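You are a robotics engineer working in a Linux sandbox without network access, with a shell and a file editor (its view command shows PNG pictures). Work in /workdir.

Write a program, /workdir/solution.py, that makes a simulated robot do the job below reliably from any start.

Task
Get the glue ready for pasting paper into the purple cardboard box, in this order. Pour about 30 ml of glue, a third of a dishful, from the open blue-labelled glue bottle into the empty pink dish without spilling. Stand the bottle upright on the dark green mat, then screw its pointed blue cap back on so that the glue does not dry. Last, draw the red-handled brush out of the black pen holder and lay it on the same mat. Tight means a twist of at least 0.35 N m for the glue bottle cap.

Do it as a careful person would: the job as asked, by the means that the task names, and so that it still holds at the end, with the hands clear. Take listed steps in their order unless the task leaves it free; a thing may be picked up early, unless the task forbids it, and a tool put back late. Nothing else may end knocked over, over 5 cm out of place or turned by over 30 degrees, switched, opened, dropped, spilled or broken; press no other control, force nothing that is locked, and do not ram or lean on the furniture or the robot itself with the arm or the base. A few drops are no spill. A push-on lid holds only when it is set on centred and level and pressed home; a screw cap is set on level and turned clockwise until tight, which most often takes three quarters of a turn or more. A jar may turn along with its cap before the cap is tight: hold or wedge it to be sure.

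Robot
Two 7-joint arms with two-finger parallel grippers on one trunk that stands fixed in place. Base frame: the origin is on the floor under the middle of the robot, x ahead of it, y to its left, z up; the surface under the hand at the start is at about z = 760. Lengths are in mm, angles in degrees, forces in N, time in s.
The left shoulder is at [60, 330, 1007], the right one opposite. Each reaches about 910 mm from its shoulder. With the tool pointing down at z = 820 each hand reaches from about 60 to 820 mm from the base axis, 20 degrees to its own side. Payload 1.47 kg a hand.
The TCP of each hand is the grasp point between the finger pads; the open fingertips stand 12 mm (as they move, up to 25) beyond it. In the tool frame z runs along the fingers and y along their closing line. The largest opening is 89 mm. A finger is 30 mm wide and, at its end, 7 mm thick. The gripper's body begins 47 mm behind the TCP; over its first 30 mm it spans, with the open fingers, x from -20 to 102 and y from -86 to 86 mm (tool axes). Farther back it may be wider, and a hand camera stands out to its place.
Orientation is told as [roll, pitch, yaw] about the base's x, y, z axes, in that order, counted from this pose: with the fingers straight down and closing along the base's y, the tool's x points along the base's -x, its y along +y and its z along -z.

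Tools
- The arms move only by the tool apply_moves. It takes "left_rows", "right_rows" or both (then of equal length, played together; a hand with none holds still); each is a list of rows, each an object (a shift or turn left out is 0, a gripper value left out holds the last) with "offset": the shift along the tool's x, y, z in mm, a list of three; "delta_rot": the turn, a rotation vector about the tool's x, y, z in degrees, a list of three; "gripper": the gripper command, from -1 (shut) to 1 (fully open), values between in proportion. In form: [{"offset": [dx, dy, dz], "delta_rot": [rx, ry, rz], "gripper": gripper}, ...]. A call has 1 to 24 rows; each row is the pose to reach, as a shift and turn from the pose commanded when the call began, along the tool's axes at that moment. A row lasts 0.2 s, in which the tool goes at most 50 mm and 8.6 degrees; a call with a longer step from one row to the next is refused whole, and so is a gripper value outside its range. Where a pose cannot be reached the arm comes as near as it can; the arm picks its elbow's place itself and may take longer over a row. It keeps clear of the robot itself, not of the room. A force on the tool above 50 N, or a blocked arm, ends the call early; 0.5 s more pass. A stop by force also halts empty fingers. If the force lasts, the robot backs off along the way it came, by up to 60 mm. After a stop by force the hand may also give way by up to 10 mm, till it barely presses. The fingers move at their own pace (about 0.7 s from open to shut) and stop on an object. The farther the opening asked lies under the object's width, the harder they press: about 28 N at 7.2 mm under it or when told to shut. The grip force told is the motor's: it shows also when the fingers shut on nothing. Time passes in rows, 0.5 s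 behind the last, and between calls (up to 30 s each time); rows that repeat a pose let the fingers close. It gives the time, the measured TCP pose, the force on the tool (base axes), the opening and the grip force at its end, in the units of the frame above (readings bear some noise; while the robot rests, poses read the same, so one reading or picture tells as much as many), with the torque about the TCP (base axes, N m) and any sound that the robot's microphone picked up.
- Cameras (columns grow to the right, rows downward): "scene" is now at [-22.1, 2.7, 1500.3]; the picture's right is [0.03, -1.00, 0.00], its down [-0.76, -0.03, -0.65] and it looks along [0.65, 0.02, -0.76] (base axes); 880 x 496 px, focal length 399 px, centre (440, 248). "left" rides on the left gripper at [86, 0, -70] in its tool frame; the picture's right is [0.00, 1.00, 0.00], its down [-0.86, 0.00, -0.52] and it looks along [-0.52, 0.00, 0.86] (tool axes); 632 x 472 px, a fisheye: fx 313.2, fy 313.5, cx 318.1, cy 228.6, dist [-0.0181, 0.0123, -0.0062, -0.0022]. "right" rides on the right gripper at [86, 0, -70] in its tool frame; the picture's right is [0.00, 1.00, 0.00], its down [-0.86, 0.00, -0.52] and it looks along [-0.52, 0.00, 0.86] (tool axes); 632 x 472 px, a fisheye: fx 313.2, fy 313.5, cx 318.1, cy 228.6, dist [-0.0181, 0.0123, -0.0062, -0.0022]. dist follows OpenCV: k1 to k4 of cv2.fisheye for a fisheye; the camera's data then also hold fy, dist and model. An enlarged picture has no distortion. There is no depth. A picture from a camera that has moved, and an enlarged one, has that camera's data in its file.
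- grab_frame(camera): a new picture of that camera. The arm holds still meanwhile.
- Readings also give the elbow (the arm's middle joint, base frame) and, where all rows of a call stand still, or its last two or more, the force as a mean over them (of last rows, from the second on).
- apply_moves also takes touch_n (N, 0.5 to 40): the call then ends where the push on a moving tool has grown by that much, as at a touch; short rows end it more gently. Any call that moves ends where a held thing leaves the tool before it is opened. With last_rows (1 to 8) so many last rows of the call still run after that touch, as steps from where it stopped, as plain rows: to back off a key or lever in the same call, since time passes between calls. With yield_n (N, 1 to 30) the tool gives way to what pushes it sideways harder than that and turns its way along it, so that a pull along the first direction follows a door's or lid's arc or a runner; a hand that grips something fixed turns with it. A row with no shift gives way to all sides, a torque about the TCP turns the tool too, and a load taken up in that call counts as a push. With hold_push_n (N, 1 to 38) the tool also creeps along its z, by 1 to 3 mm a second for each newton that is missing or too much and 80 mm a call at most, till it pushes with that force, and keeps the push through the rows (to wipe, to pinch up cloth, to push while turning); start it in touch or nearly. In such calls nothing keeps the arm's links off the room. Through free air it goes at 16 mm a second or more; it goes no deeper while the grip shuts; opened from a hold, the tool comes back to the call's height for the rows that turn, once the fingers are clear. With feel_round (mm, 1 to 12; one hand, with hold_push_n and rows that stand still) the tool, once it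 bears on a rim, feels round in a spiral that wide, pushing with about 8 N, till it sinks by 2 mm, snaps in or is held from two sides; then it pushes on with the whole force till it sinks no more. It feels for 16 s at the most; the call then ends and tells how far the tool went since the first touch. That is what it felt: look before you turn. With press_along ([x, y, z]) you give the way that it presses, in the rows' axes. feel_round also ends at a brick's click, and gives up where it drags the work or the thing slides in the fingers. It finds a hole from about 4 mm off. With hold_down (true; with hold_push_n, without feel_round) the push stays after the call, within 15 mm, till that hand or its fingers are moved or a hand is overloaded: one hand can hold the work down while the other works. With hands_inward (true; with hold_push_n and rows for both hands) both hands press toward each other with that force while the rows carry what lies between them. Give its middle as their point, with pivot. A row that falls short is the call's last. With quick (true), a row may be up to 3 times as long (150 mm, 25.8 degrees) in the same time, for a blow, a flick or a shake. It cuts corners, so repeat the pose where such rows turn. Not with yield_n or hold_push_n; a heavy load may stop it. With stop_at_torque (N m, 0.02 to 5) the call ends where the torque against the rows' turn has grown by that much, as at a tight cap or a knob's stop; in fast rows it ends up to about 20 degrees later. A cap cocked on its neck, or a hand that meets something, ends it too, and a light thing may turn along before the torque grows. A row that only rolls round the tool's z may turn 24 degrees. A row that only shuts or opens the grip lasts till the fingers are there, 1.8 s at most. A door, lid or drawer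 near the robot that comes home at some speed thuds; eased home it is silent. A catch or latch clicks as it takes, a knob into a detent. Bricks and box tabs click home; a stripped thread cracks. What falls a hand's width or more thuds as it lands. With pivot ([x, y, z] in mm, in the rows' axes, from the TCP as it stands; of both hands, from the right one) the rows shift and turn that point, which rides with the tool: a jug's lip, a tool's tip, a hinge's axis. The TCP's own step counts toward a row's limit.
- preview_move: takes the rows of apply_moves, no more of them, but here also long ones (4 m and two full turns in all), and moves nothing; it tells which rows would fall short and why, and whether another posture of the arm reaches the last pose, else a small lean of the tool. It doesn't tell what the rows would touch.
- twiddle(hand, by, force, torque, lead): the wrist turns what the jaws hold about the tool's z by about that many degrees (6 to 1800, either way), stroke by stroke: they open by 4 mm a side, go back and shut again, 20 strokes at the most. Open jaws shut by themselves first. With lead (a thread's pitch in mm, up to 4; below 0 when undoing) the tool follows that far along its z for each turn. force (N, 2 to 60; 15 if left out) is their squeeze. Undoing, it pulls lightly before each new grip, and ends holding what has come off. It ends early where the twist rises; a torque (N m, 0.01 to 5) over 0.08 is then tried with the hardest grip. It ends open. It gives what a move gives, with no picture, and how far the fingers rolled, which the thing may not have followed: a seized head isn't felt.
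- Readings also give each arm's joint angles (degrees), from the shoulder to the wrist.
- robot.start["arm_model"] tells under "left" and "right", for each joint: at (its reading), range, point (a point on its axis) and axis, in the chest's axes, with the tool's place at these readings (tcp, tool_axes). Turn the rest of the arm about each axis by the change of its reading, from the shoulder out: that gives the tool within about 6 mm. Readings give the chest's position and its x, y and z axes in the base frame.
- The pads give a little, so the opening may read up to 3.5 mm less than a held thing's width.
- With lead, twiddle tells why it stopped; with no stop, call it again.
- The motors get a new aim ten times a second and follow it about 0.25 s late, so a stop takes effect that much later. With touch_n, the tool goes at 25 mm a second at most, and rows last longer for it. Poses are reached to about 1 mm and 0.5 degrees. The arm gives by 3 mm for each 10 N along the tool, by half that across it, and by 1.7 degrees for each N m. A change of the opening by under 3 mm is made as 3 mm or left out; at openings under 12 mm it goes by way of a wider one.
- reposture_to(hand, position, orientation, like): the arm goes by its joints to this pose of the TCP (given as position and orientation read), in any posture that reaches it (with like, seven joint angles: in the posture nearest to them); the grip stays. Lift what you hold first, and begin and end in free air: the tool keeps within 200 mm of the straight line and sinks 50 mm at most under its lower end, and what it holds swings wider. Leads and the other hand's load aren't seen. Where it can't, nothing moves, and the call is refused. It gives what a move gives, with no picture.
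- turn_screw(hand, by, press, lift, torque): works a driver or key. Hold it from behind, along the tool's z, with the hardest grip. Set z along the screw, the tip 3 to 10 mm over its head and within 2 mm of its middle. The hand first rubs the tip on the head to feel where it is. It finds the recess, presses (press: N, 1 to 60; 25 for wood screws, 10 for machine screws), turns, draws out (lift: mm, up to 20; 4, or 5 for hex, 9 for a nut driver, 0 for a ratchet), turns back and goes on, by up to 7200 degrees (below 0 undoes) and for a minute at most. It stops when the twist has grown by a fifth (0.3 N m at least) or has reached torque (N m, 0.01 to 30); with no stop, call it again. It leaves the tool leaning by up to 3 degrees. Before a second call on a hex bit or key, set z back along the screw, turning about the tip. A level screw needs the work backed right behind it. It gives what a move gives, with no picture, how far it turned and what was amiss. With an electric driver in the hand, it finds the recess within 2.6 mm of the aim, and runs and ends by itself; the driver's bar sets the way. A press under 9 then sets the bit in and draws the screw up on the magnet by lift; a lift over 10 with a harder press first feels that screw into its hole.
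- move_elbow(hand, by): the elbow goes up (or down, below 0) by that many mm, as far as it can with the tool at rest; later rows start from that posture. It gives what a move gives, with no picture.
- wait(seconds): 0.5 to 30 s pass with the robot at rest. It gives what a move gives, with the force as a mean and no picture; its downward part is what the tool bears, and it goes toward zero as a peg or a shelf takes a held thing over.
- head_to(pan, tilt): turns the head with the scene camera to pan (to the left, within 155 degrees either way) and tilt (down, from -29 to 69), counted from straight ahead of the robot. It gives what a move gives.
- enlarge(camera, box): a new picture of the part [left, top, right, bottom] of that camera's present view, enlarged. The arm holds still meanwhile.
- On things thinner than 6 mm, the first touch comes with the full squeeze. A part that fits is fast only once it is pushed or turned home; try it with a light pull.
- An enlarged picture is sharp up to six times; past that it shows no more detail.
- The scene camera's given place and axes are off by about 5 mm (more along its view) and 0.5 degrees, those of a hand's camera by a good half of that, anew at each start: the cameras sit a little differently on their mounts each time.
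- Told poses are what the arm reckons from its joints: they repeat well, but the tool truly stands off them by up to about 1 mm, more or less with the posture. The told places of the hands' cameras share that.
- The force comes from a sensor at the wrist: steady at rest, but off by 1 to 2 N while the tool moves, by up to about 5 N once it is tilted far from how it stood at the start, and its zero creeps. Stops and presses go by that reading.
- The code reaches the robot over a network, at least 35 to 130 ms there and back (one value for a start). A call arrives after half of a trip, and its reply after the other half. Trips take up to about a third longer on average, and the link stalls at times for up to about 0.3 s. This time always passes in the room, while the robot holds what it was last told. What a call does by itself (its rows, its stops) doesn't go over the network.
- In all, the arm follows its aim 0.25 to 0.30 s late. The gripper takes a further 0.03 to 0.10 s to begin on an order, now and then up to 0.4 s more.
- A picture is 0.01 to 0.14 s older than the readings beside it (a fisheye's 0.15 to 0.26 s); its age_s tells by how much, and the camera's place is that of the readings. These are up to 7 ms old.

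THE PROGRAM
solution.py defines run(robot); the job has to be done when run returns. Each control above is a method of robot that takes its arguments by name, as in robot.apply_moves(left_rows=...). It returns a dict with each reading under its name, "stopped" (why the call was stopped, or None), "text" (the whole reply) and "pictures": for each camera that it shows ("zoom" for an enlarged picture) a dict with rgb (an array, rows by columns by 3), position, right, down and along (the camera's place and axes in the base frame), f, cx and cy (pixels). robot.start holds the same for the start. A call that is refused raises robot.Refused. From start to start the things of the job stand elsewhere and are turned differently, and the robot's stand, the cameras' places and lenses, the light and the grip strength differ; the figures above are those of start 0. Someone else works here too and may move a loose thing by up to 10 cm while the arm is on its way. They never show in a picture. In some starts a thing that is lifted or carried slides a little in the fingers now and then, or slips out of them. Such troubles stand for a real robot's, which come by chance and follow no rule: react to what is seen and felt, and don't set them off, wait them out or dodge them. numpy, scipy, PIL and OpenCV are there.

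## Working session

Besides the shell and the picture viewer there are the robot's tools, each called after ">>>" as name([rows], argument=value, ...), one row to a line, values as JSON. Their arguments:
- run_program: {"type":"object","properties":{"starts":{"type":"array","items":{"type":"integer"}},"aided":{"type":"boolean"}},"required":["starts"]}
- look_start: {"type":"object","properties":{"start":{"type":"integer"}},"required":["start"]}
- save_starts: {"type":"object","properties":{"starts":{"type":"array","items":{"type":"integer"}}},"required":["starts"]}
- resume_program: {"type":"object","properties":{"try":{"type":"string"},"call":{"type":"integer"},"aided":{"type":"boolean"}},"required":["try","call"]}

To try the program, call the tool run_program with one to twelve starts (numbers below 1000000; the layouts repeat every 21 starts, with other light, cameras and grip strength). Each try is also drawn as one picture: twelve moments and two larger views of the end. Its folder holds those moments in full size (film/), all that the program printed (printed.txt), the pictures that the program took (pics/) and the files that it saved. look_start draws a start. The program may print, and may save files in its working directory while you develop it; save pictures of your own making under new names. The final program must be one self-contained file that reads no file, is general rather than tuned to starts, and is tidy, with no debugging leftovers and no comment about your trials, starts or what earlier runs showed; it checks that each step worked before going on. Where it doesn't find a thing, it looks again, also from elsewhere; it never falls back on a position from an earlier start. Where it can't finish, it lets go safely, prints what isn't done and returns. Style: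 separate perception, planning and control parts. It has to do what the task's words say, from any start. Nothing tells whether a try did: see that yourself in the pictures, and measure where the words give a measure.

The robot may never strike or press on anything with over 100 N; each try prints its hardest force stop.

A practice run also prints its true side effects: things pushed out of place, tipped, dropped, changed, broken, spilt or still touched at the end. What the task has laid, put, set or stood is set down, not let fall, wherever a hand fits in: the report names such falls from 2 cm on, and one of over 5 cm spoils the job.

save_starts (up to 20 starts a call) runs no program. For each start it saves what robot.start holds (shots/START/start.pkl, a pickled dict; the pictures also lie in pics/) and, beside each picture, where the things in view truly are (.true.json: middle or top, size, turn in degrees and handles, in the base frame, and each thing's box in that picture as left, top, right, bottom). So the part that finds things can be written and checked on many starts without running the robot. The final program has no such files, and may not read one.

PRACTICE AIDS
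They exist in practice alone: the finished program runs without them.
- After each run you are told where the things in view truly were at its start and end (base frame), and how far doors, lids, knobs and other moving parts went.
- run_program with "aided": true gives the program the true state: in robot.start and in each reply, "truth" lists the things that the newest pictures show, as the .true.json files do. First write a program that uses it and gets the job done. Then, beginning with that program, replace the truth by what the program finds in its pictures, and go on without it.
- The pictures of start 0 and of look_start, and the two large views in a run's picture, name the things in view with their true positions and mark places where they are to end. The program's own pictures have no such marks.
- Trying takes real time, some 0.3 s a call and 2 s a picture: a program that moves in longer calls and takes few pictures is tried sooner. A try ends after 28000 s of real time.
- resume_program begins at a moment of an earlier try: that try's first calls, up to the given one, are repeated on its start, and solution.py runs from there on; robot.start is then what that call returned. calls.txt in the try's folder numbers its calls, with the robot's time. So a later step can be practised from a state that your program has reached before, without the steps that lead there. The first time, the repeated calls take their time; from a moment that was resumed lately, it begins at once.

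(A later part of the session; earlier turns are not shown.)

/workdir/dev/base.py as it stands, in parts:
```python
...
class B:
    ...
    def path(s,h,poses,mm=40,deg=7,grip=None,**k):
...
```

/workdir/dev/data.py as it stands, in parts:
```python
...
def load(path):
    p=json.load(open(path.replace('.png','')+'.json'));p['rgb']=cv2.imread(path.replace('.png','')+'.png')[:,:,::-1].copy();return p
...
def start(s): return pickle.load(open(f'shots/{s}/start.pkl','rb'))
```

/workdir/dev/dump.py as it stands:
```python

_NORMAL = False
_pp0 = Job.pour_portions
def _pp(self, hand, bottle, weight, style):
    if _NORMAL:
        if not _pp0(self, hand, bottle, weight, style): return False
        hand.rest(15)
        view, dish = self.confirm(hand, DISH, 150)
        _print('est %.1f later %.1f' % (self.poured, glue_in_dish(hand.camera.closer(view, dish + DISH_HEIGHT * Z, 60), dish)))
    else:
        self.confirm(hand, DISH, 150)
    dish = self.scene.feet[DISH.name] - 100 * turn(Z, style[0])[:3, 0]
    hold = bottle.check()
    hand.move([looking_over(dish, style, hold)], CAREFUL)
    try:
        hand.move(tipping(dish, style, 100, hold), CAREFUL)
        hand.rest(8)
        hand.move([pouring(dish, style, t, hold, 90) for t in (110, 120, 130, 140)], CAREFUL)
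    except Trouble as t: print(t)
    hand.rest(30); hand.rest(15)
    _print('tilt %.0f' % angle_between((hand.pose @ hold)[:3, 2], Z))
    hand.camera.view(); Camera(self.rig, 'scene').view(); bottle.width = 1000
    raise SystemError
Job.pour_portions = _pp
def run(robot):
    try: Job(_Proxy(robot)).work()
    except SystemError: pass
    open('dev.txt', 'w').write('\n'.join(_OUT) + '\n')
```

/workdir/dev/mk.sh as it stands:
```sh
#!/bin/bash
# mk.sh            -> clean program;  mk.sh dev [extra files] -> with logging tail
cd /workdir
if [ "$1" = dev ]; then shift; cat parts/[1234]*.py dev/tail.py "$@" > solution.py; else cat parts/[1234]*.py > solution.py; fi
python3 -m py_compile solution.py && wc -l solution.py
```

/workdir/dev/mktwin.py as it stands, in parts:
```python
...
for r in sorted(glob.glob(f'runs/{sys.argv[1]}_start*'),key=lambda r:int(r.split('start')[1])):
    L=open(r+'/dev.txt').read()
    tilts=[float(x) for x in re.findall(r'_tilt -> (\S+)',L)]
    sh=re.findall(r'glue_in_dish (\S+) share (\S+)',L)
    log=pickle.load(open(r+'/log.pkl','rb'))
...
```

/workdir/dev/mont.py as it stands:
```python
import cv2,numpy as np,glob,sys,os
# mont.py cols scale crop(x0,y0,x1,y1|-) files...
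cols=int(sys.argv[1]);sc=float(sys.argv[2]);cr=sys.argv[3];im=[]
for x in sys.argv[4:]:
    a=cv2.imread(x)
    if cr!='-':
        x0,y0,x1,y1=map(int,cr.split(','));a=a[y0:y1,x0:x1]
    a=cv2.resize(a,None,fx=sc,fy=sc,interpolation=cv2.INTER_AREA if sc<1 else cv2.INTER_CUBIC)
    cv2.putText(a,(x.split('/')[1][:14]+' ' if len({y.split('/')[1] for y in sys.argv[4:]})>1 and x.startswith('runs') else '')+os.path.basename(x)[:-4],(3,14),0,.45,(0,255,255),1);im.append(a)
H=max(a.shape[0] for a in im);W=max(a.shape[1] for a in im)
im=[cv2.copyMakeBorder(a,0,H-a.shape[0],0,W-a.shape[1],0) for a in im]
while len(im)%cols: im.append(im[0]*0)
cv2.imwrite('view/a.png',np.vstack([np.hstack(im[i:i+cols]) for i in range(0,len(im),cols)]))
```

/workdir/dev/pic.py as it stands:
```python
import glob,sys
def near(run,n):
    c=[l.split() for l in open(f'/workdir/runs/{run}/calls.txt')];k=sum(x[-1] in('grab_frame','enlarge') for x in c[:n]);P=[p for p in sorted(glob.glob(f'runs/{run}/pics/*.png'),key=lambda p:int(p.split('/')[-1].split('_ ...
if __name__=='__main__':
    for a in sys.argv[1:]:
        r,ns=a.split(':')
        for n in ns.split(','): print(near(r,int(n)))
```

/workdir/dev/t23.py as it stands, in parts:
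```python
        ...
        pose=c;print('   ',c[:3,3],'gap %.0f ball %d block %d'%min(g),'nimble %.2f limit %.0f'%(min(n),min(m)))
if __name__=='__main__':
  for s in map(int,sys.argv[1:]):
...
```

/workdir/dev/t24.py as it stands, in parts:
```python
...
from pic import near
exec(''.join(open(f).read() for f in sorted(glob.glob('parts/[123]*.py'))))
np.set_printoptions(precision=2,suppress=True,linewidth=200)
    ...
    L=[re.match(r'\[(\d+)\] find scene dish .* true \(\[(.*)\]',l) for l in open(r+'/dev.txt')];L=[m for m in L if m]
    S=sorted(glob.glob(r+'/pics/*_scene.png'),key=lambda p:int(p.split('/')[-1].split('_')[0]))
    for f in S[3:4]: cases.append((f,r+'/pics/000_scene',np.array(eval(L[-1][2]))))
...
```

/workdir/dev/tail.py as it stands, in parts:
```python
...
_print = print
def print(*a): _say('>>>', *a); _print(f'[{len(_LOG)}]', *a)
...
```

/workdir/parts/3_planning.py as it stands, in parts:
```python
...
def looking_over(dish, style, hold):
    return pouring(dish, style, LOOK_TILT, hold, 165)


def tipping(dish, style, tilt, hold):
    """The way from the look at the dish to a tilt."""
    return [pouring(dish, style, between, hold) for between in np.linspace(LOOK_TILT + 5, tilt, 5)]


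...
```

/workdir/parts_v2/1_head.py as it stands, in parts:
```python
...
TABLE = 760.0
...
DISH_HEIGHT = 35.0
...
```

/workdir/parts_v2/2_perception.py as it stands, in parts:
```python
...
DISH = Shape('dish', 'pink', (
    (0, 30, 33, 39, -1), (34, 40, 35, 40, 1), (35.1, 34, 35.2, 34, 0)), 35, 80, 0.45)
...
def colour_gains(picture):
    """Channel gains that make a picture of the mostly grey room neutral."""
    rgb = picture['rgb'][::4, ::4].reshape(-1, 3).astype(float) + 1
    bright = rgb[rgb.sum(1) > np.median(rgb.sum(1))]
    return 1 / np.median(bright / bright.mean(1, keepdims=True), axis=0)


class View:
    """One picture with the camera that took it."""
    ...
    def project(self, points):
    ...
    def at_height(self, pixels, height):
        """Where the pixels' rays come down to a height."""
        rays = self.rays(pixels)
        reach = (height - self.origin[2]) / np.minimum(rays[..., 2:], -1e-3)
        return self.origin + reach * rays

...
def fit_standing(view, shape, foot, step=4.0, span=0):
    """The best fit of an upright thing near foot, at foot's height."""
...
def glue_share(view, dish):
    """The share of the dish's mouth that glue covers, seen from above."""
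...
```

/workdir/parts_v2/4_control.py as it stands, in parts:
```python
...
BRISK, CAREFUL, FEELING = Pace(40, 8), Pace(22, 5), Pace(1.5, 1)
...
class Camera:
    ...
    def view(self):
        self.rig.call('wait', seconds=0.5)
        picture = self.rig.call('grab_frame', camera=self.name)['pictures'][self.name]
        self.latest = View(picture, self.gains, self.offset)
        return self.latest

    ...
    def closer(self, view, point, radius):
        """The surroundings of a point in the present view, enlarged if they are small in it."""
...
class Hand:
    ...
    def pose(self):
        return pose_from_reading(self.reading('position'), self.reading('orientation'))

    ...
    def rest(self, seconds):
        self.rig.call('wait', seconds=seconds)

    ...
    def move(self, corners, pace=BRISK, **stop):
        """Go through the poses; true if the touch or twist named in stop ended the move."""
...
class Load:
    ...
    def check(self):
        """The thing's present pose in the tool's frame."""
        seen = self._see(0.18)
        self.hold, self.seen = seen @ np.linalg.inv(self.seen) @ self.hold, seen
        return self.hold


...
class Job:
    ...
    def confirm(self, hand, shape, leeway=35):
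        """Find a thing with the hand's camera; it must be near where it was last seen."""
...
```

View /workdir/view/a.png

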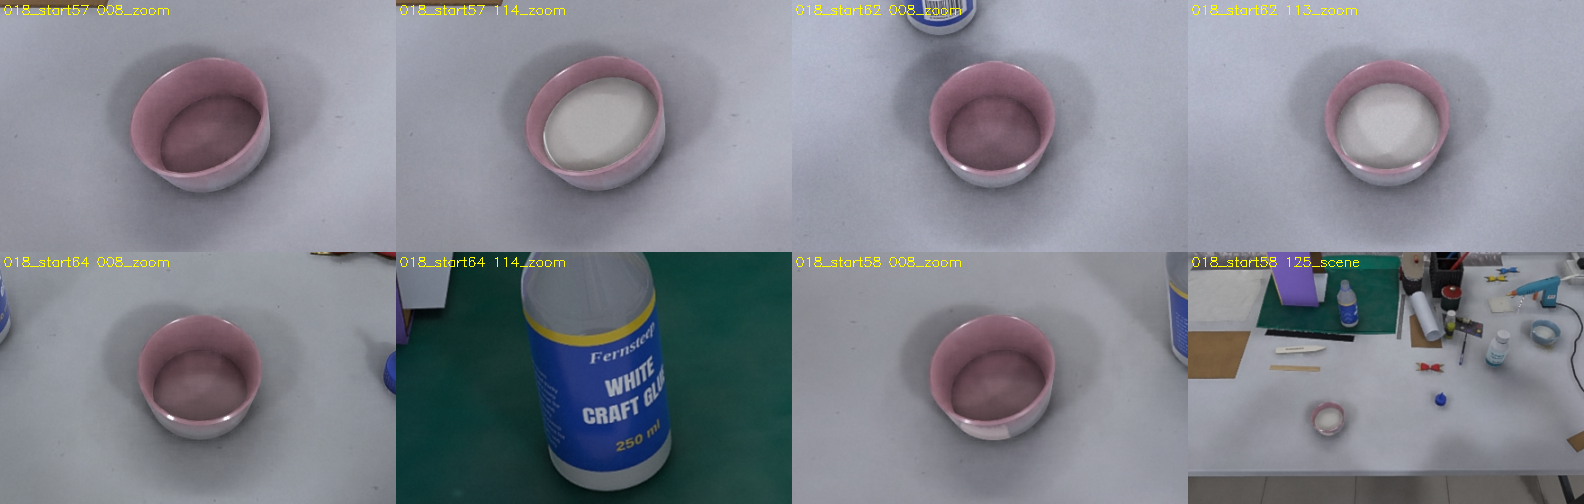

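```bash
cd /workdir && cat > dev/level.py <<'EOF'
"""level.py RUN.. : pool radius / height in the head's zoom of the dish (dev check of the glue amount)"""
import sys,re,glob,json,pickle
sys.path.insert(0,'dev');import data,pic
exec(''.join(open(f).read() for f in sorted(glob.glob('parts/[123]*.py'))))
from scipy.optimize import least_squares
def edges(view,field,centre,z,r0,r1,sign,angles):
    out=[]
    rs=np.arange(r0,r1,.1)
    for a in angles:
        P=centre+np.outer(rs,[np.cos(a),np.sin(a),0])+z*Z;px=np.float32(view.project(P))
        v=cv2.remap(np.float32(field),px[None],None,cv2.INTER_LINEAR)[0]
        g=np.convolve(np.gradient(v),np.hanning(15),'same')*sign;g[:8]=g[-8:]=0
        out.append(px[np.argmax(g)])
    return np.array(out)
def fit(view,px,centre):
    f=lambda p:np.linalg.norm(view.at_height(px,TABLE+p[1])[:,:2]-centre[:2],axis=1)-p[0]
    s=least_squares(f,[32,15],loss='soft_l1',f_scale=.3);return s.x,np.median(np.abs(s.fun))
def measure(path,foot,empty=False):
    p=data.load(path);scene=data.load(path.rsplit('/',1)[0]+'/'+sorted(x for x in __import__('os').listdir(path.rsplit('/',1)[0]) if 'scene.png' in x)[0])
    v=View(p,colour_gains(scene));c=fit_standing(v,DISH,foot,4,4).pose[:3,3]
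    away=np.arctan2(*(c-v.origin)[1::-1]);A=away+np.radians(np.arange(-100,101,4))
    px=edges(v,v.redness,c,35,35,45,-1,A)
    s=least_squares(lambda q:np.linalg.norm(v.at_height(px,TABLE+35)[:,:2]-q[:2],axis=1)-q[2],[*c[:2],40],loss='soft_l1',f_scale=.3)
    c=np.append(s.x[:2],TABLE);A=away+np.radians(np.arange(-115,116,4));z=3 if empty else 15
    for _ in range(2):
        px=edges(v,np.log(v.rgb.sum(2)) if empty else v.redness,c,z,25,36,1,A);(r,z),e=fit(v,px,c)
    return s.x[2],r,z,e
if __name__=='__main__':
  for run in sys.argv[1:]:
    for d in sorted(glob.glob(f'runs/{run}*'),key=lambda r:int(r.split('start')[1])):
        L=open(d+'/dev.txt').read();m=re.findall(r'\[(\d+)\] find scene dish \[(.*?)\]',L);g=re.findall(r'glue_in_dish (\S+) share (\S+)',L)
        o=d[5:]+f' est {g[-1][0]} share {g[-1][1]}'
        for k in (0,1,-1):
            o+=' | rim %.1f r %.1f z %.1f (%.2f)'%measure(pic.near(d[5:],int(m[k][0])),np.array(m[k][1].split(),float),k==0)
        print(o)
EOF
python3 dev/level.py 018
```

```text
018_start54 est 34.7 share 0.607 | rim 40.0 r 30.9 z 5.9 (0.17) | rim 40.0 r 33.7 z 19.4 (0.09) | rim 40.0 r 33.7 z 19.3 (0.09)
018_start55 est 34.1 share 0.604 | rim 40.2 r 30.9 z 6.2 (0.17) | rim 40.2 r 33.9 z 19.3 (0.08) | rim 40.2 r 33.9 z 19.5 (0.09)
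018_start56 est 30.9 share 0.591 | rim 40.2 r 30.8 z 6.0 (0.19) | rim 40.2 r 33.6 z 18.4 (0.10) | rim 40.2 r 33.5 z 18.3 (0.09)
018_start57 est 36.4 share 0.614 | rim 40.4 r 30.7 z 6.3 (0.35) | rim 40.4 r 32.4 z 8.2 (2.12) | rim 40.4 r 33.6 z 7.7 (2.26)
018_start58 est 32.3 share 0.597 | rim 39.8 r 30.4 z 6.4 (0.31) | rim 39.8 r 33.4 z 18.5 (0.18) | rim 39.8 r 33.4 z 18.6 (0.14)
018_start59 est 29.8 share 0.586 | rim 39.7 r 30.3 z 6.5 (0.34) | rim 39.7 r 33.0 z 17.9 (0.11) | rim 39.7 r 33.0 z 18.0 (0.09)
018_start60 est 29.6 share 0.585 | rim 39.8 r 30.4 z 6.9 (0.33) | rim 39.8 r 33.1 z 18.1 (0.13) | rim 39.8 r 33.1 z 18.2 (0.16)
018_start61 est 29.2 share 0.582 | rim 39.8 r 30.7 z 5.6 (0.12) | rim 39.8 r 33.2 z 17.1 (0.13) | rim 39.8 r 33.2 z 17.1 (0.11)
018_start62 est 27.6 share 0.574 | rim 40.0 r 30.8 z 6.6 (0.15) | rim 39.9 r 33.0 z 16.4 (0.09) | rim 40.0 r 33.0 z 16.5 (0.07)
018_start63 est 28.6 share 0.580 | rim 39.9 r 30.8 z 5.9 (0.16) | rim 39.9 r 33.2 z 17.3 (0.07) | rim 39.9 r 33.2 z 17.2 (0.09)
018_start64 est 35.4 share 0.610 | rim 39.8 r 30.7 z 5.9 (0.12) | rim 39.9 r 33.6 z 19.0 (0.06) | rim 39.9 r 33.6 z 19.3 (0.09)
018_start65 est 34.2 share 0.605 | rim 40.1 r 31.0 z 5.6 (0.05) | rim 40.2 r 33.9 z 19.5 (0.05) | rim 40.2 r 33.9 z 19.5 (0.05)
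```

```bash
cd /workdir; f(){ n=$(grep glue_in_dish runs/$1/dev.txt | sed -n "$2p" | sed 's/\[\([0-9]*\)\].*/\1/'); python3 dev/pic.py $1:$n; }; python3 dev/mont.py 5 0.55 - $(f 018_start57 2) $(f 018_start57 3) $(f 018_start65 2) $(f 018_start65 3) $(f 018_start56 3) $(f 018_start58 2) $(f 018_start58 3) $(f 018_start61 3) $(f 018_start64 3) $(f 018_start62 3)
```

```text
(no output)
```

View /workdir/view/a.png

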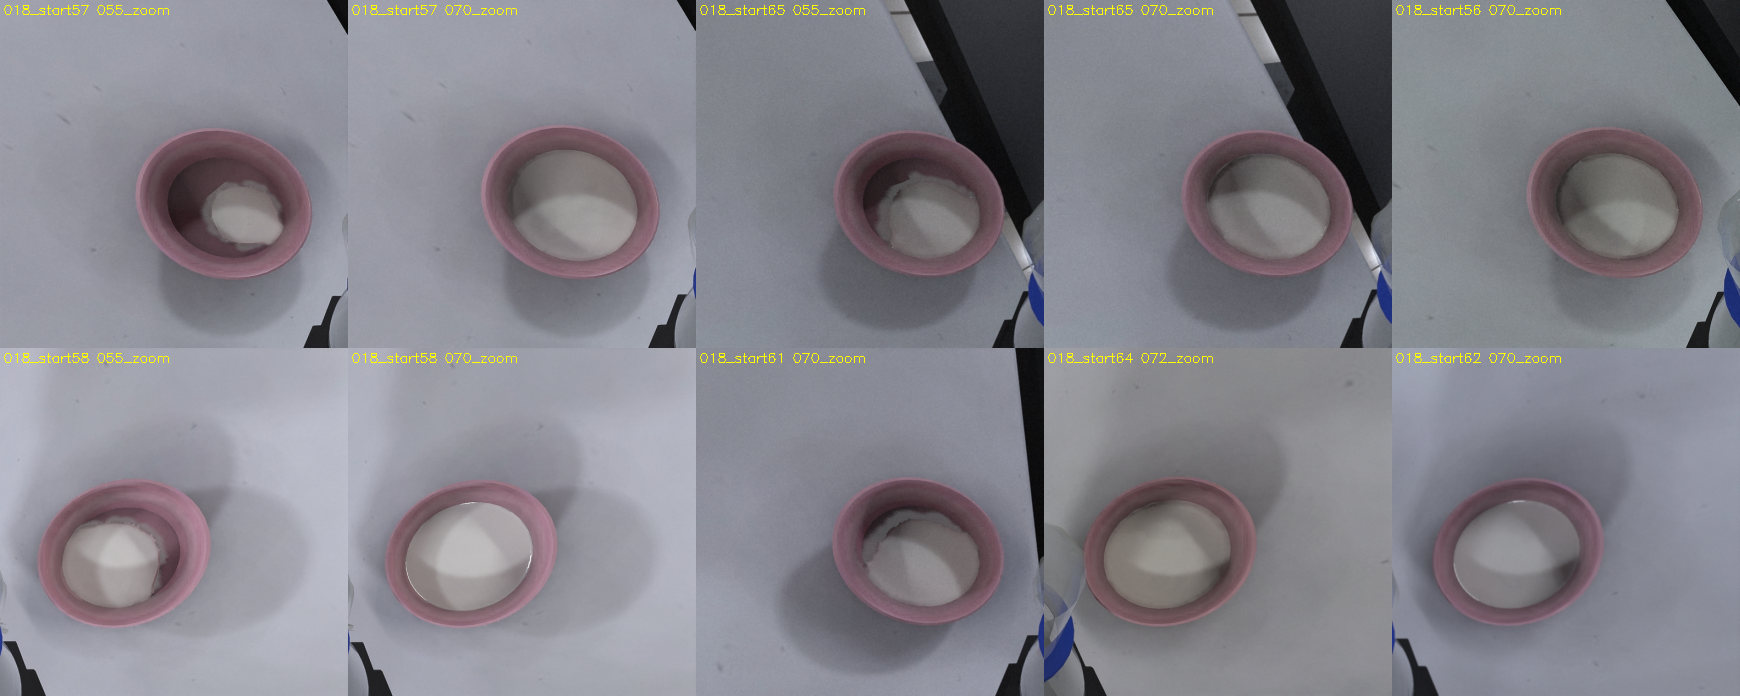

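```bash
cd /workdir && sed -i 's/_NORMAL = False/_NORMAL = True/' dev/dump.py && cat > dev/dump2.py <<'EOF'

_T={(413.1, -207.1, 1075.8):[84.5,86.5],(410.6, -212.7, 1097.8):[84.5,87.5],(427.8, -176.4, 1053.7):[84.5,87.5],(353.3, -169.0, 1110.7):[84.5],
(340.7, -193.0, 1143.2):[84.5,86.5,87],(380.8, -262.7, 1058.7):[84.5,85.5],(393.2, -244.4, 1052.7):[84.5,87],(415.5, -202.0, 1091.3):[84.5,86.5],(419.6, -195.1, 1040.3):[83.5],(366.2, -138.7, 1102.8):[84.5,86,86.5],(382.8, -259.7, 1065.8):[84.5,87,87.3]}
def _pp0(self, hand, bottle, weight, style):
    p=np.array(self.rig.robot.start['right_position']);tilts=_T[min(_T,key=lambda k:np.linalg.norm(p-k))];S=[]
    for t in tilts+[None]:
        hold = bottle.check()
        view, dish = self.confirm(hand, DISH, 150)
        S.append(round(glue_share(hand.camera.closer(view, dish + DISH_HEIGHT * Z, 60), dish),3))
        if t is None: break
        way = tipping(dish, style, t, hold)
        hand.move(way, CAREFUL); hand.rest(5); hand.move(way[-2::-1], CAREFUL); hand.rest(3); hand.move([looking_over(dish, style, hold)], CAREFUL); hand.rest(4)
    hand.rest(15)
    view, dish = self.confirm(hand, DISH, 150)
    _print(tilts,S[1:],'later %.3f'%glue_share(hand.camera.closer(view, dish + DISH_HEIGHT * Z, 60), dish))
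    return True
EOF
python3 - <<'EOF'
s=open('/workdir/dev/dump.py').read()
a=s.index("        hand.rest(15)\n"); b=s.index("    else:")
open('/workdir/dev/dump3.py','w').write(s[:a]+s[b:])
EOF
dev/mk.sh dev dev/dump3.py dev/dump2.py
```

```text
1791 solution.py
```

>>> run_program(starts=[55,56,57,58,59,60,61,62,63,64,65], aided=true)

```text
start 55: the program ran to its end; ended at 221 s after 99 calls; force stops 0; side effects: glue bottle tipped; spilled 111 ml or g; glue bottle is still touched; something was spilt; picture: runs/022_start55/film.png
truly, at the start (base frame, mm): glue bottle middle [587.0, 4.0, 834.0], turned 155.0 degrees; mixing dish middle [327.0, -116.0, 777.0], turned -169.0 degrees; craft mat middle [829.0, 136.0, 764.0], turned -90.0 degrees; glue brush middle [866.0, -257.0, 851.0], turned 0.0 degrees; alcohol bottle cap middle [560.0, -340.0, 863.0], turned -100.0 degrees; glue bottle cap middle [430.0, -180.0, 781.0], turned -90.0 degrees; stirring stick middle [540.0, 210.0, 761.0], turned -93.0 degrees; alcohol bottle middle [560.0, -340.0, 814.0], turned -100.0 degrees; bow middle [539.0, -162.0, 765.0], turned -95.0 degrees; burnisher middle [605.0, 203.0, 764.0], turned -86.0 degrees; lime paint cap middle [654.0, -227.0, 806.0], turned 140.0 degrees; white paint cap middle [682.0, -229.0, 824.0], turned 130.0 degrees; pen middle [609.0, -264.0, 763.0], turned 164.0 degrees; paint bottle middle [654.0, -227.0, 784.0], turned 140.0 degrees; foam strip middle [664.0, 187.0, 761.0], turned 84.0 degrees; paint bottle middle [682.0, -229.0, 793.0], turned 130.0 degrees
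truly, at the end (base frame, mm): glue bottle middle [259.0, 12.0, 916.0], turned -91.0 degrees; mixing dish middle [327.0, -116.0, 777.0], turned -169.0 degrees; craft mat middle [829.0, 136.0, 764.0], turned -90.0 degrees; glue brush middle [866.0, -257.0, 851.0], turned 0.0 degrees; glue bottle cap middle [430.0, -180.0, 781.0], turned -90.0 degrees; bow middle [539.0, -162.0, 765.0], turned -95.0 degrees; cardboard scrap middle [320.0, -500.0, 762.0], turned -65.0 degrees; stirring stick middle [540.0, 210.0, 761.0], turned -93.0 degrees; alcohol bottle cap middle [560.0, -340.0, 863.0], turned -100.0 degrees; burnisher middle [605.0, 203.0, 764.0], turned -86.0 degrees; alcohol bottle middle [560.0, -340.0, 814.0], turned -100.0 degrees
[23] Trouble: stopped in row 3 (left hand): the held thing left the tool; the commanded pose is now the measured one
[84.5, 86.5] [0.501, 0.492] later 0.491
tilt 140

start 56: the program ran to its end; ended at 179 s after 72 calls; force stops 0; side effects: glue bottle tipped; spilled 113 ml or g; glue bottle is still touched; something was spilt; picture: runs/022_start56/film.png
truly, at the start (base frame, mm): glue bottle middle [287.0, -83.0, 834.0], turned 6.0 degrees; mixing dish middle [321.0, 267.0, 777.0], turned 13.0 degrees; craft mat middle [779.0, 136.0, 764.0], turned -90.0 degrees; glue brush middle [816.0, -257.0, 851.0], turned 0.0 degrees; alcohol bottle cap middle [510.0, -340.0, 863.0], turned -100.0 degrees; stirring stick middle [490.0, 210.0, 761.0], turned -93.0 degrees; burnisher middle [555.0, 203.0, 764.0], turned -86.0 degrees; glue bottle cap middle [380.0, -180.0, 781.0], turned -90.0 degrees; alcohol bottle middle [510.0, -340.0, 814.0], turned -100.0 degrees; foam strip middle [614.0, 187.0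, 761.0], turned 84.0 degrees; bow middle [489.0, -162.0, 765.0], turned -95.0 degrees; lime paint cap middle [604.0, -227.0, 806.0], turned 140.0 degrees; white paint cap middle [632.0, -229.0, 824.0], turned 130.0 degrees; pen middle [559.0, -264.0, 763.0], turned 164.0 degrees; paint bottle middle [604.0, -227.0, 784.0], turned 140.0 degrees; paint bottle middle [632.0, -229.0, 793.0], turned 130.0 degrees
truly, at the end (base frame, mm): glue bottle middle [347.0, 399.0, 908.0], turned -23.0 degrees; mixing dish middle [321.0, 267.0, 777.0], turned 13.0 degrees; craft mat middle [779.0, 136.0, 764.0], turned -90.0 degrees; glue brush middle [816.0, -257.0, 851.0], turned 0.0 degrees; lid panel middle [544.0, 500.0, 762.0], turned -90.0 degrees; stirring stick middle [490.0, 210.0, 761.0], turned -93.0 degrees; burnisher middle [555.0, 203.0, 764.0], turned -86.0 degrees; alcohol bottle cap middle [510.0, -340.0, 863.0], turned -100.0 degrees; cardboard scrap middle [270.0, -500.0, 762.0], turned -65.0 degrees; foam strip middle [614.0, 187.0, 761.0], turned 84.0 degrees; alcohol bottle middle [510.0, -340.0, 814.0], turned -100.0 degrees; paper sheet middle [476.0, 775.0, 760.0], its own corners [[327.0, 675.0, 760.0], [622.0, 670.0, 760.0], [625.0, 875.0, 760.0], [331.0, 880.0, 760.0]], 100% lying open; gift tag middle [273.0, 815.0, 760.0], turned -84.0 degrees
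[84.5, 87.5] [0.244, 0.504] later 0.498
tilt 140

start 57: the program ran to its end; ended at 184 s after 72 calls; force stops 0; side effects: glue bottle tipped; spilled 106 ml or g; glue bottle is still touched; something was spilt; picture: runs/022_start57/film.png
truly, at the start (base frame, mm): glue bottle middle [398.0, -35.0, 834.0], turned 103.0 degrees; mixing dish middle [358.0, 275.0, 777.0], turned 55.0 degrees; craft mat middle [779.0, 136.0, 764.0], turned -90.0 degrees; glue brush middle [816.0, -257.0, 851.0], turned 0.0 degrees; alcohol bottle cap middle [510.0, -340.0, 863.0], turned -100.0 degrees; glue bottle cap middle [380.0, -180.0, 781.0], turned -90.0 degrees; bow middle [489.0, -162.0, 765.0], turned -95.0 degrees; lime paint cap middle [604.0, -227.0, 806.0], turned 140.0 degrees; alcohol bottle middle [510.0, -340.0, 814.0], turned -100.0 degrees; white paint cap middle [632.0, -229.0, 824.0], turned 130.0 degrees; paint bottle middle [604.0, -227.0, 784.0], turned 140.0 degrees; pen middle [559.0, -264.0, 763.0], turned 164.0 degrees; paint bottle middle [632.0, -229.0, 793.0], turned 130.0 degrees; cardboard offcut middle [649.0, -159.0, 761.0], turned -90.0 degrees; rolled paper middle [672.0, -160.0, 781.0], its own corners [[756.0, -118.0, 793.0], [755.0, -173.0, 790.0], [595.0, -213.0, 787.0], [601.0, -174.0, 801.0]], 26% lying open; stirring stick middle [490.0, 210.0, 761.0], turned -93.0 degrees
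truly, at the end (base frame, mm): glue bottle middle [381.0, 419.0, 913.0], turned -108.0 degrees; mixing dish middle [358.0, 275.0, 777.0], turned 55.0 degrees; craft mat middle [779.0, 136.0, 764.0], turned -90.0 degrees; glue brush middle [816.0, -257.0, 851.0], turned 0.0 degrees; lid panel middle [544.0, 500.0, 762.0], turned -90.0 degrees; stirring stick middle [490.0, 210.0, 761.0], turned -93.0 degrees; burnisher middle [555.0, 203.0, 764.0], turned -86.0 degrees; alcohol bottle cap middle [510.0, -340.0, 863.0], turned -100.0 degrees; foam strip middle [614.0, 187.0, 761.0], turned 84.0 degrees; cardboard scrap middle [270.0, -500.0, 762.0], turned -65.0 degrees; paper sheet middle [476.0, 775.0, 760.0], its own corners [[327.0, 675.0, 760.0], [622.0, 670.0, 760.0], [625.0, 875.0, 760.0], [331.0, 880.0, 760.0]], 100% lying open; alcohol bottle middle [510.0, -340.0, 814.0], turned -100.0 degrees; gift tag middle [273.0, 815.0, 760.0], turned -84.0 degrees
[84.5, 87.5] [0.283, 0.521] later 0.519
tilt 140

start 58: the program ran to its end; ended at 156 s after 60 calls; force stops 0; side effects: glue bottle tipped; spilled 124 ml or g; glue bottle is still touched; something was spilt; picture: runs/022_start58/film.png
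truly, at the start (base frame, mm): glue bottle middle [410.0, 9.0, 834.0], turned 8.0 degrees; mixing dish middle [370.0, 146.0, 777.0], turned -109.0 degrees; craft mat middle [829.0, 187.0, 764.0], turned -90.0 degrees; glue brush middle [866.0, -206.0, 851.0], turned 0.0 degrees; alcohol bottle cap middle [560.0, -290.0, 863.0], turned -100.0 degrees; glue bottle cap middle [430.0, -130.0, 781.0], turned -90.0 degrees; alcohol bottle middle [560.0, -290.0, 814.0], turned -100.0 degrees; bow middle [539.0, -112.0, 765.0], turned -95.0 degrees; stirring stick middle [540.0, 260.0, 761.0], turned -93.0 degrees; lime paint cap middle [654.0, -177.0, 806.0], turned 140.0 degrees; pen middle [609.0, -214.0, 763.0], turned 164.0 degrees; burnisher middle [605.0, 253.0, 764.0], turned -86.0 degrees; white paint cap middle [682.0, -179.0, 824.0], turned 130.0 degrees; paint bottle middle [654.0, -177.0, 784.0], turned 140.0 degrees; cardboard scrap middle [320.0, -450.0, 762.0], turned -65.0 degrees
truly, at the end (base frame, mm): glue bottle middle [238.0, 98.0, 915.0], turned -168.0 degrees; mixing dish middle [370.0, 146.0, 777.0], turned -108.0 degrees; craft mat middle [829.0, 187.0, 764.0], turned -90.0 degrees; glue brush middle [866.0, -206.0, 851.0], turned 0.0 degrees; glue bottle cap middle [430.0, -130.0, 781.0], turned -90.0 degrees; cardboard scrap middle [320.0, -450.0, 762.0], turned -65.0 degrees; stirring stick middle [540.0, 260.0, 761.0], turned -93.0 degrees; bow middle [539.0, -112.0, 765.0], turned -95.0 degrees; alcohol bottle cap middle [560.0, -290.0, 863.0], turned -100.0 degrees; burnisher middle [605.0, 253.0, 764.0], turned -86.0 degrees
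[84.5] [0.194] later 0.152
tilt 140

start 59: the program ran to its end; ended at 201 s after 83 calls; force stops 0; side effects: glue bottle tipped; spilled 107 ml or g; glue bottle is still touched; something was spilt; picture: runs/022_start59/film.png
truly, at the start (base frame, mm): glue bottle middle [311.0, -28.0, 834.0], turned 86.0 degrees; mixing dish middle [422.0, 147.0, 777.0], turned 43.0 degrees; craft mat middle [779.0, 186.0, 764.0], turned -90.0 degrees; glue brush middle [816.0, -207.0, 851.0], turned 0.0 degrees; alcohol bottle cap middle [510.0, -290.0, 863.0], turned -100.0 degrees; glue bottle cap middle [380.0, -130.0, 781.0], turned -90.0 degrees; stirring stick middle [490.0, 260.0, 761.0], turned -93.0 degrees; alcohol bottle middle [510.0, -290.0, 814.0], turned -100.0 degrees; burnisher middle [555.0, 253.0, 764.0], turned -86.0 degrees; bow middle [489.0, -112.0, 765.0], turned -95.0 degrees; lime paint cap middle [604.0, -177.0, 806.0], turned 140.0 degrees; foam strip middle [614.0, 237.0, 761.0], turned 84.0 degrees; white paint cap middle [632.0, -179.0, 824.0], turned 130.0 degrees; pen middle [559.0, -214.0, 763.0], turned 164.0 degrees; paint bottle middle [604.0, -177.0, 784.0], turned 140.0 degrees
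truly, at the end (base frame, mm): glue bottle middle [394.0, 289.0, 913.0], turned -87.0 degrees; mixing dish middle [422.0, 147.0, 777.0], turned 43.0 degrees; craft mat middle [779.0, 186.0, 764.0], turned -90.0 degrees; glue brush middle [816.0, -207.0, 851.0], turned 0.0 degrees; stirring stick middle [490.0, 260.0, 761.0], turned -93.0 degrees; burnisher middle [555.0, 253.0, 764.0], turned -86.0 degrees; foam strip middle [614.0, 237.0, 761.0], turned 84.0 degrees; lid panel middle [544.0, 550.0, 762.0], turned -90.0 degrees; cardboard scrap middle [270.0, -450.0, 762.0], turned -65.0 degrees; alcohol bottle cap middle [510.0, -290.0, 863.0], turned -100.0 degrees; alcohol bottle middle [510.0, -290.0, 814.0], turned -100.0 degrees; cardboard box middle [825.0, 278.0, 896.0], turned 66.0 degrees; bow middle [489.0, -112.0, 765.0], turned -95.0 degrees; glue bottle cap middle [380.0, -130.0, 781.0], turned -90.0 degrees; glue gun cord middle [539.0, -612.0, 765.0]
[84.5, 86.5, 87] [0.219, 0.496, 0.52] later 0.519
tilt 140

start 60: the program ran to its end; ended at 193 s after 87 calls; force stops 0; side effects: glue bottle tipped; spilled 118 ml or g; glue bottle is still touched; something was spilt; picture: runs/022_start60/film.png
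truly, at the start (base frame, mm): glue bottle middle [311.0, -204.0, 834.0], turned -67.0 degrees; mixing dish middle [411.0, 193.0, 777.0], turned -67.0 degrees; craft mat middle [779.0, 86.0, 764.0], turned -90.0 degrees; glue brush middle [816.0, -307.0, 851.0], turned 0.0 degrees; alcohol bottle cap middle [510.0, -390.0, 863.0], turned -100.0 degrees; glue bottle cap middle [380.0, -230.0, 781.0], turned -90.0 degrees; alcohol bottle middle [510.0, -390.0, 814.0], turned -100.0 degrees; bow middle [489.0, -212.0, 765.0], turned -95.0 degrees; lime paint cap middle [604.0, -277.0, 806.0], turned 140.0 degrees; white paint cap middle [632.0, -279.0, 824.0], turned 130.0 degrees; pen middle [559.0, -314.0, 763.0], turned 164.0 degrees; stirring stick middle [490.0, 160.0, 761.0], turned -93.0 degrees; paint bottle middle [604.0, -277.0, 784.0], turned 140.0 degrees; paint bottle middle [632.0, -279.0, 793.0], turned 130.0 degrees; burnisher middle [555.0, 153.0, 764.0], turned -86.0 degrees; cardboard offcut middle [649.0, -209.0, 761.0], turned -90.0 degrees
truly, at the end (base frame, mm): glue bottle middle [343.0, 315.0, 913.0], turned 95.0 degrees; mixing dish middle [411.0, 193.0, 777.0], turned -67.0 degrees; craft mat middle [779.0, 86.0, 764.0], turned -90.0 degrees; glue brush middle [816.0, -307.0, 851.0], turned 0.0 degrees; stirring stick middle [490.0, 160.0, 761.0], turned -93.0 degrees; lid panel middle [544.0, 450.0, 762.0], turned -90.0 degrees; burnisher middle [555.0, 153.0, 764.0], turned -86.0 degrees; alcohol bottle cap middle [510.0, -390.0, 863.0], turned -100.0 degrees; foam strip middle [614.0, 137.0, 761.0], turned 84.0 degrees; cardboard scrap middle [270.0, -550.0, 762.0], turned -65.0 degrees; alcohol bottle middle [510.0, -390.0,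 814.0], turned -100.0 degrees; glue bottle cap middle [380.0, -230.0, 781.0], turned -90.0 degrees
[84.5, 85.5] [0.214, 0.485] later 0.479
tilt 140

start 61: the program ran to its end; ended at 178 s after 72 calls; force stops 0; side effects: glue bottle tipped; spilled 110 ml or g; glue bottle is still touched; something was spilt; picture: runs/022_start61/film.png
truly, at the start (base frame, mm): glue bottle middle [411.0, -95.0, 834.0], turned -113.0 degrees; mixing dish middle [283.0, 154.0, 777.0], turned -179.0 degrees; craft mat middle [779.0, 136.0, 764.0], turned -90.0 degrees; glue brush middle [816.0, -257.0, 851.0], turned 0.0 degrees; alcohol bottle cap middle [510.0, -340.0, 863.0], turned -100.0 degrees; glue bottle cap middle [380.0, -180.0, 781.0], turned -90.0 degrees; alcohol bottle middle [510.0, -340.0, 814.0], turned -100.0 degrees; bow middle [489.0, -162.0, 765.0], turned -95.0 degrees; lime paint cap middle [604.0, -227.0, 806.0], turned 140.0 degrees; white paint cap middle [632.0, -229.0, 824.0], turned 130.0 degrees; pen middle [559.0, -264.0, 763.0], turned 164.0 degrees; paint bottle middle [604.0, -227.0, 784.0], turned 140.0 degrees; paint bottle middle [632.0, -229.0, 793.0], turned 130.0 degrees; cardboard offcut middle [649.0, -159.0, 761.0], turned -90.0 degrees; plastic palette middle [652.0, -277.0, 761.0], turned -90.0 degrees; stirring stick middle [490.0, 210.0, 761.0], turned -93.0 degrees
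truly, at the end (base frame, mm): glue bottle middle [214.0, 275.0, 915.0], turned 169.0 degrees; mixing dish middle [283.0, 154.0, 777.0], turned -179.0 degrees; craft mat middle [779.0, 136.0, 764.0], turned -90.0 degrees; glue brush middle [816.0, -257.0, 851.0], turned 0.0 degrees; stirring stick middle [490.0, 210.0, 761.0], turned -93.0 degrees; alcohol bottle cap middle [510.0, -340.0, 863.0], turned -100.0 degrees; cardboard scrap middle [270.0, -500.0, 762.0], turned -65.0 degrees; burnisher middle [555.0, 203.0, 764.0], turned -86.0 degrees; alcohol bottle middle [510.0, -340.0, 814.0], turned -100.0 degrees; lid panel middle [544.0, 500.0, 762.0], turned -90.0 degrees; foam strip middle [614.0, 187.0, 761.0], turned 84.0 degrees
[84.5, 87] [0.229, 0.514] later 0.508
tilt 140

start 62: the program ran to its end; ended at 233 s after 96 calls; force stops 0; side effects: glue bottle tipped; spilled 110 ml or g; glue bottle is still touched; something was spilt; picture: runs/022_start62/film.png
truly, at the start (base frame, mm): glue bottle middle [433.0, 61.0, 834.0], turned 174.0 degrees; mixing dish middle [329.0, 22.0, 777.0], turned -59.0 degrees; craft mat middle [779.0, 136.0, 764.0], turned -90.0 degrees; glue brush middle [816.0, -257.0, 851.0], turned 0.0 degrees; alcohol bottle cap middle [510.0, -340.0, 863.0], turned -100.0 degrees; glue bottle cap middle [380.0, -180.0, 781.0], turned -90.0 degrees; alcohol bottle middle [510.0, -340.0, 814.0], turned -100.0 degrees; bow middle [489.0, -162.0, 765.0], turned -95.0 degrees; lime paint cap middle [604.0, -227.0, 806.0], turned 140.0 degrees; white paint cap middle [632.0, -229.0, 824.0], turned 130.0 degrees; pen middle [559.0, -264.0, 763.0], turned 164.0 degrees; paint bottle middle [604.0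, -227.0, 784.0], turned 140.0 degrees; paint bottle middle [632.0, -229.0, 793.0], turned 130.0 degrees; stirring stick middle [490.0, 210.0, 761.0], turned -93.0 degrees; burnisher middle [555.0, 203.0, 764.0], turned -86.0 degrees; cardboard offcut middle [649.0, -159.0, 761.0], turned -90.0 degrees
truly, at the end (base frame, mm): glue bottle middle [195.0, -23.0, 911.0], turned 52.0 degrees; mixing dish middle [329.0, 22.0, 777.0], turned -59.0 degrees; craft mat middle [779.0, 136.0, 764.0], turned -90.0 degrees; glue brush middle [816.0, -257.0, 851.0], turned 0.0 degrees; glue bottle cap middle [380.0, -180.0, 781.0], turned -90.0 degrees; bow middle [489.0, -162.0, 765.0], turned -95.0 degrees; alcohol bottle cap middle [510.0, -340.0, 863.0], turned -100.0 degrees; cardboard scrap middle [270.0, -500.0, 762.0], turned -65.0 degrees; alcohol bottle middle [510.0, -340.0, 814.0], turned -100.0 degrees; stirring stick middle [490.0, 210.0, 761.0], turned -93.0 degrees
[22] Trouble: stopped in row 3 (left hand): the held thing left the tool; the commanded pose is now the measured one
[84.5, 86.5] [0.269, 0.533] later 0.531
tilt 140

start 63: the program ran to its end; ended at 205 s after 89 calls; force stops 0; side effects: glue bottle tipped; spilled 126 ml or g; glue bottle is still touched; something was spilt; picture: runs/022_start63/film.png
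truly, at the start (base frame, mm): glue bottle middle [530.0, 39.0, 834.0], turned -81.0 degrees; mixing dish middle [304.0, 167.0, 777.0], turned -107.0 degrees; craft mat middle [779.0, 186.0, 764.0], turned -90.0 degrees; glue brush middle [816.0, -207.0, 851.0], turned 0.0 degrees; alcohol bottle cap middle [510.0, -290.0, 863.0], turned -100.0 degrees; alcohol bottle middle [510.0, -290.0, 814.0], turned -100.0 degrees; glue bottle cap middle [380.0, -130.0, 781.0], turned -90.0 degrees; bow middle [489.0, -112.0, 765.0], turned -95.0 degrees; lime paint cap middle [604.0, -177.0, 806.0], turned 140.0 degrees; stirring stick middle [490.0, 260.0, 761.0], turned -93.0 degrees; white paint cap middle [632.0, -179.0, 824.0], turned 130.0 degrees; pen middle [559.0, -214.0, 763.0], turned 164.0 degrees; paint bottle middle [604.0, -177.0, 784.0], turned 140.0 degrees; burnisher middle [555.0, 253.0, 764.0], turned -86.0 degrees; paint bottle middle [632.0, -179.0, 793.0], turned 130.0 degrees; foam strip middle [614.0, 237.0, 761.0], turned 84.0 degrees
truly, at the end (base frame, mm): glue bottle middle [232.0, 293.0, 913.0], turned 164.0 degrees; mixing dish middle [304.0, 167.0, 777.0], turned -107.0 degrees; craft mat middle [779.0, 186.0, 764.0], turned -90.0 degrees; glue brush middle [816.0, -207.0, 851.0], turned 0.0 degrees; stirring stick middle [490.0, 260.0, 761.0], turned -93.0 degrees; burnisher middle [555.0, 253.0, 764.0], turned -86.0 degrees; cardboard scrap middle [270.0, -450.0, 762.0], turned -65.0 degrees; alcohol bottle cap middle [510.0, -290.0, 863.0], turned -100.0 degrees; foam strip middle [614.0, 237.0, 761.0], turned 84.0 degrees; alcohol bottle middle [510.0, -290.0, 814.0], turned -100.0 degrees; lid panel middle [544.0, 550.0, 762.0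], turned -90.0 degrees; glue gun cord middle [539.0, -612.0, 765.0]
[25] Trouble: the glue bottle has slipped
[83.5] [0.252] later 0.209
tilt 140

start 64: the program ran to its end; ended at 203 s after 82 calls; force stops 0; side effects: glue bottle tipped; spilled 108 ml or g; glue bottle is still touched; something was spilt; picture: runs/022_start64/film.png
truly, at the start (base frame, mm): glue bottle middle [421.0, 162.0, 834.0], turned -20.0 degrees; mixing dish middle [369.0, 6.0, 777.0], turned -10.0 degrees; craft mat middle [779.0, 186.0, 764.0], turned -90.0 degrees; glue brush middle [816.0, -207.0, 851.0], turned 0.0 degrees; alcohol bottle cap middle [510.0, -290.0, 863.0], turned -100.0 degrees; glue bottle cap middle [380.0, -130.0, 781.0], turned -90.0 degrees; bow middle [489.0, -112.0, 765.0], turned -95.0 degrees; alcohol bottle middle [510.0, -290.0, 814.0], turned -100.0 degrees; lime paint cap middle [604.0, -177.0, 806.0], turned 140.0 degrees; white paint cap middle [632.0, -179.0, 824.0], turned 130.0 degrees; pen middle [559.0, -214.0, 763.0], turned 164.0 degrees; paint bottle middle [604.0, -177.0, 784.0], turned 140.0 degrees; stirring stick middle [490.0, 260.0, 761.0], turned -93.0 degrees; paint bottle middle [632.0, -179.0, 793.0], turned 130.0 degrees; burnisher middle [555.0, 253.0, 764.0], turned -86.0 degrees; cardboard offcut middle [649.0, -109.0, 761.0], turned -90.0 degrees
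truly, at the end (base frame, mm): glue bottle middle [241.0, -42.0, 915.0], turned -94.0 degrees; mixing dish middle [369.0, 6.0, 777.0], turned -10.0 degrees; craft mat middle [779.0, 186.0, 764.0], turned -90.0 degrees; glue brush middle [816.0, -207.0, 851.0], turned 0.0 degrees; glue bottle cap middle [380.0, -130.0, 781.0], turned -90.0 degrees; bow middle [489.0, -112.0, 765.0], turned -95.0 degrees; cardboard scrap middle [270.0, -450.0, 762.0], turned -65.0 degrees; alcohol bottle cap middle [510.0, -290.0, 863.0], turned -100.0 degrees; alcohol bottle middle [510.0, -290.0, 814.0], turned -100.0 degrees; pen middle [559.0, -214.0, 763.0], turned 164.0 degrees; lime paint cap middle [604.0, -177.0, 806.0], turned 140.0 degrees; paint bottle middle [604.0, -177.0, 784.0], turned 140.0 degrees; stirring stick middle [490.0, 260.0, 761.0], turned -93.0 degrees; cardboard offcut middle [649.0, -109.0, 761.0], turned -90.0 degrees; paint bottle middle [632.0, -179.0, 793.0], turned 130.0 degrees; glue gun cord middle [539.0, -612.0, 765.0]
[84.5, 86, 86.5] [0.277, 0.263, 0.538] later 0.534
tilt 140

start 65: the program ran to its end; ended at 201 s after 83 calls; force stops 0; side effects: glue bottle tipped; spilled 100 ml or g; glue bottle is still touched; something was spilt; picture: runs/022_start65/film.png
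truly, at the start (base frame, mm): glue bottle middle [344.0, -155.0, 834.0], turned 75.0 degrees; mixing dish middle [240.0, 110.0, 777.0], turned 158.0 degrees; craft mat middle [779.0, 86.0, 764.0], turned -90.0 degrees; glue brush middle [816.0, -307.0, 851.0], turned 0.0 degrees; alcohol bottle cap middle [510.0, -390.0, 863.0], turned -100.0 degrees; glue bottle cap middle [380.0, -230.0, 781.0], turned -90.0 degrees; alcohol bottle middle [510.0, -390.0, 814.0], turned -100.0 degrees; bow middle [489.0, -212.0, 765.0], turned -95.0 degrees; lime paint cap middle [604.0, -277.0, 806.0], turned 140.0 degrees; stirring stick middle [490.0, 160.0, 761.0], turned -93.0 degrees; white paint cap middle [632.0, -279.0, 824.0], turned 130.0 degrees; pen middle [559.0, -314.0, 763.0], turned 164.0 degrees; paint bottle middle [604.0, -277.0, 784.0], turned 140.0 degrees; burnisher middle [555.0, 153.0, 764.0], turned -86.0 degrees; paint bottle middle [632.0, -279.0, 793.0], turned 130.0 degrees; foam strip middle [614.0, 137.0, 761.0], turned 84.0 degrees
truly, at the end (base frame, mm): glue bottle middle [217.0, 251.0, 915.0], turned -39.0 degrees; mixing dish middle [240.0, 110.0, 777.0], turned 158.0 degrees; craft mat middle [779.0, 86.0, 764.0], turned -90.0 degrees; glue brush middle [816.0, -307.0, 851.0], turned 0.0 degrees; stirring stick middle [490.0, 160.0, 761.0], turned -93.0 degrees; alcohol bottle cap middle [510.0, -390.0, 863.0], turned -100.0 degrees; cardboard scrap middle [270.0, -550.0, 762.0], turned -65.0 degrees; burnisher middle [555.0, 153.0, 764.0], turned -86.0 degrees; alcohol bottle middle [510.0, -390.0, 814.0], turned -100.0 degrees; lid panel middle [544.0, 450.0, 762.0], turned -90.0 degrees; glue bottle cap middle [380.0, -230.0,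 781.0], turned -90.0 degrees; foam strip middle [614.0, 137.0, 761.0], turned 84.0 degrees
[84.5, 87, 87.3] [0.25, 0.506, 0.553] later 0.552
tilt 140
```

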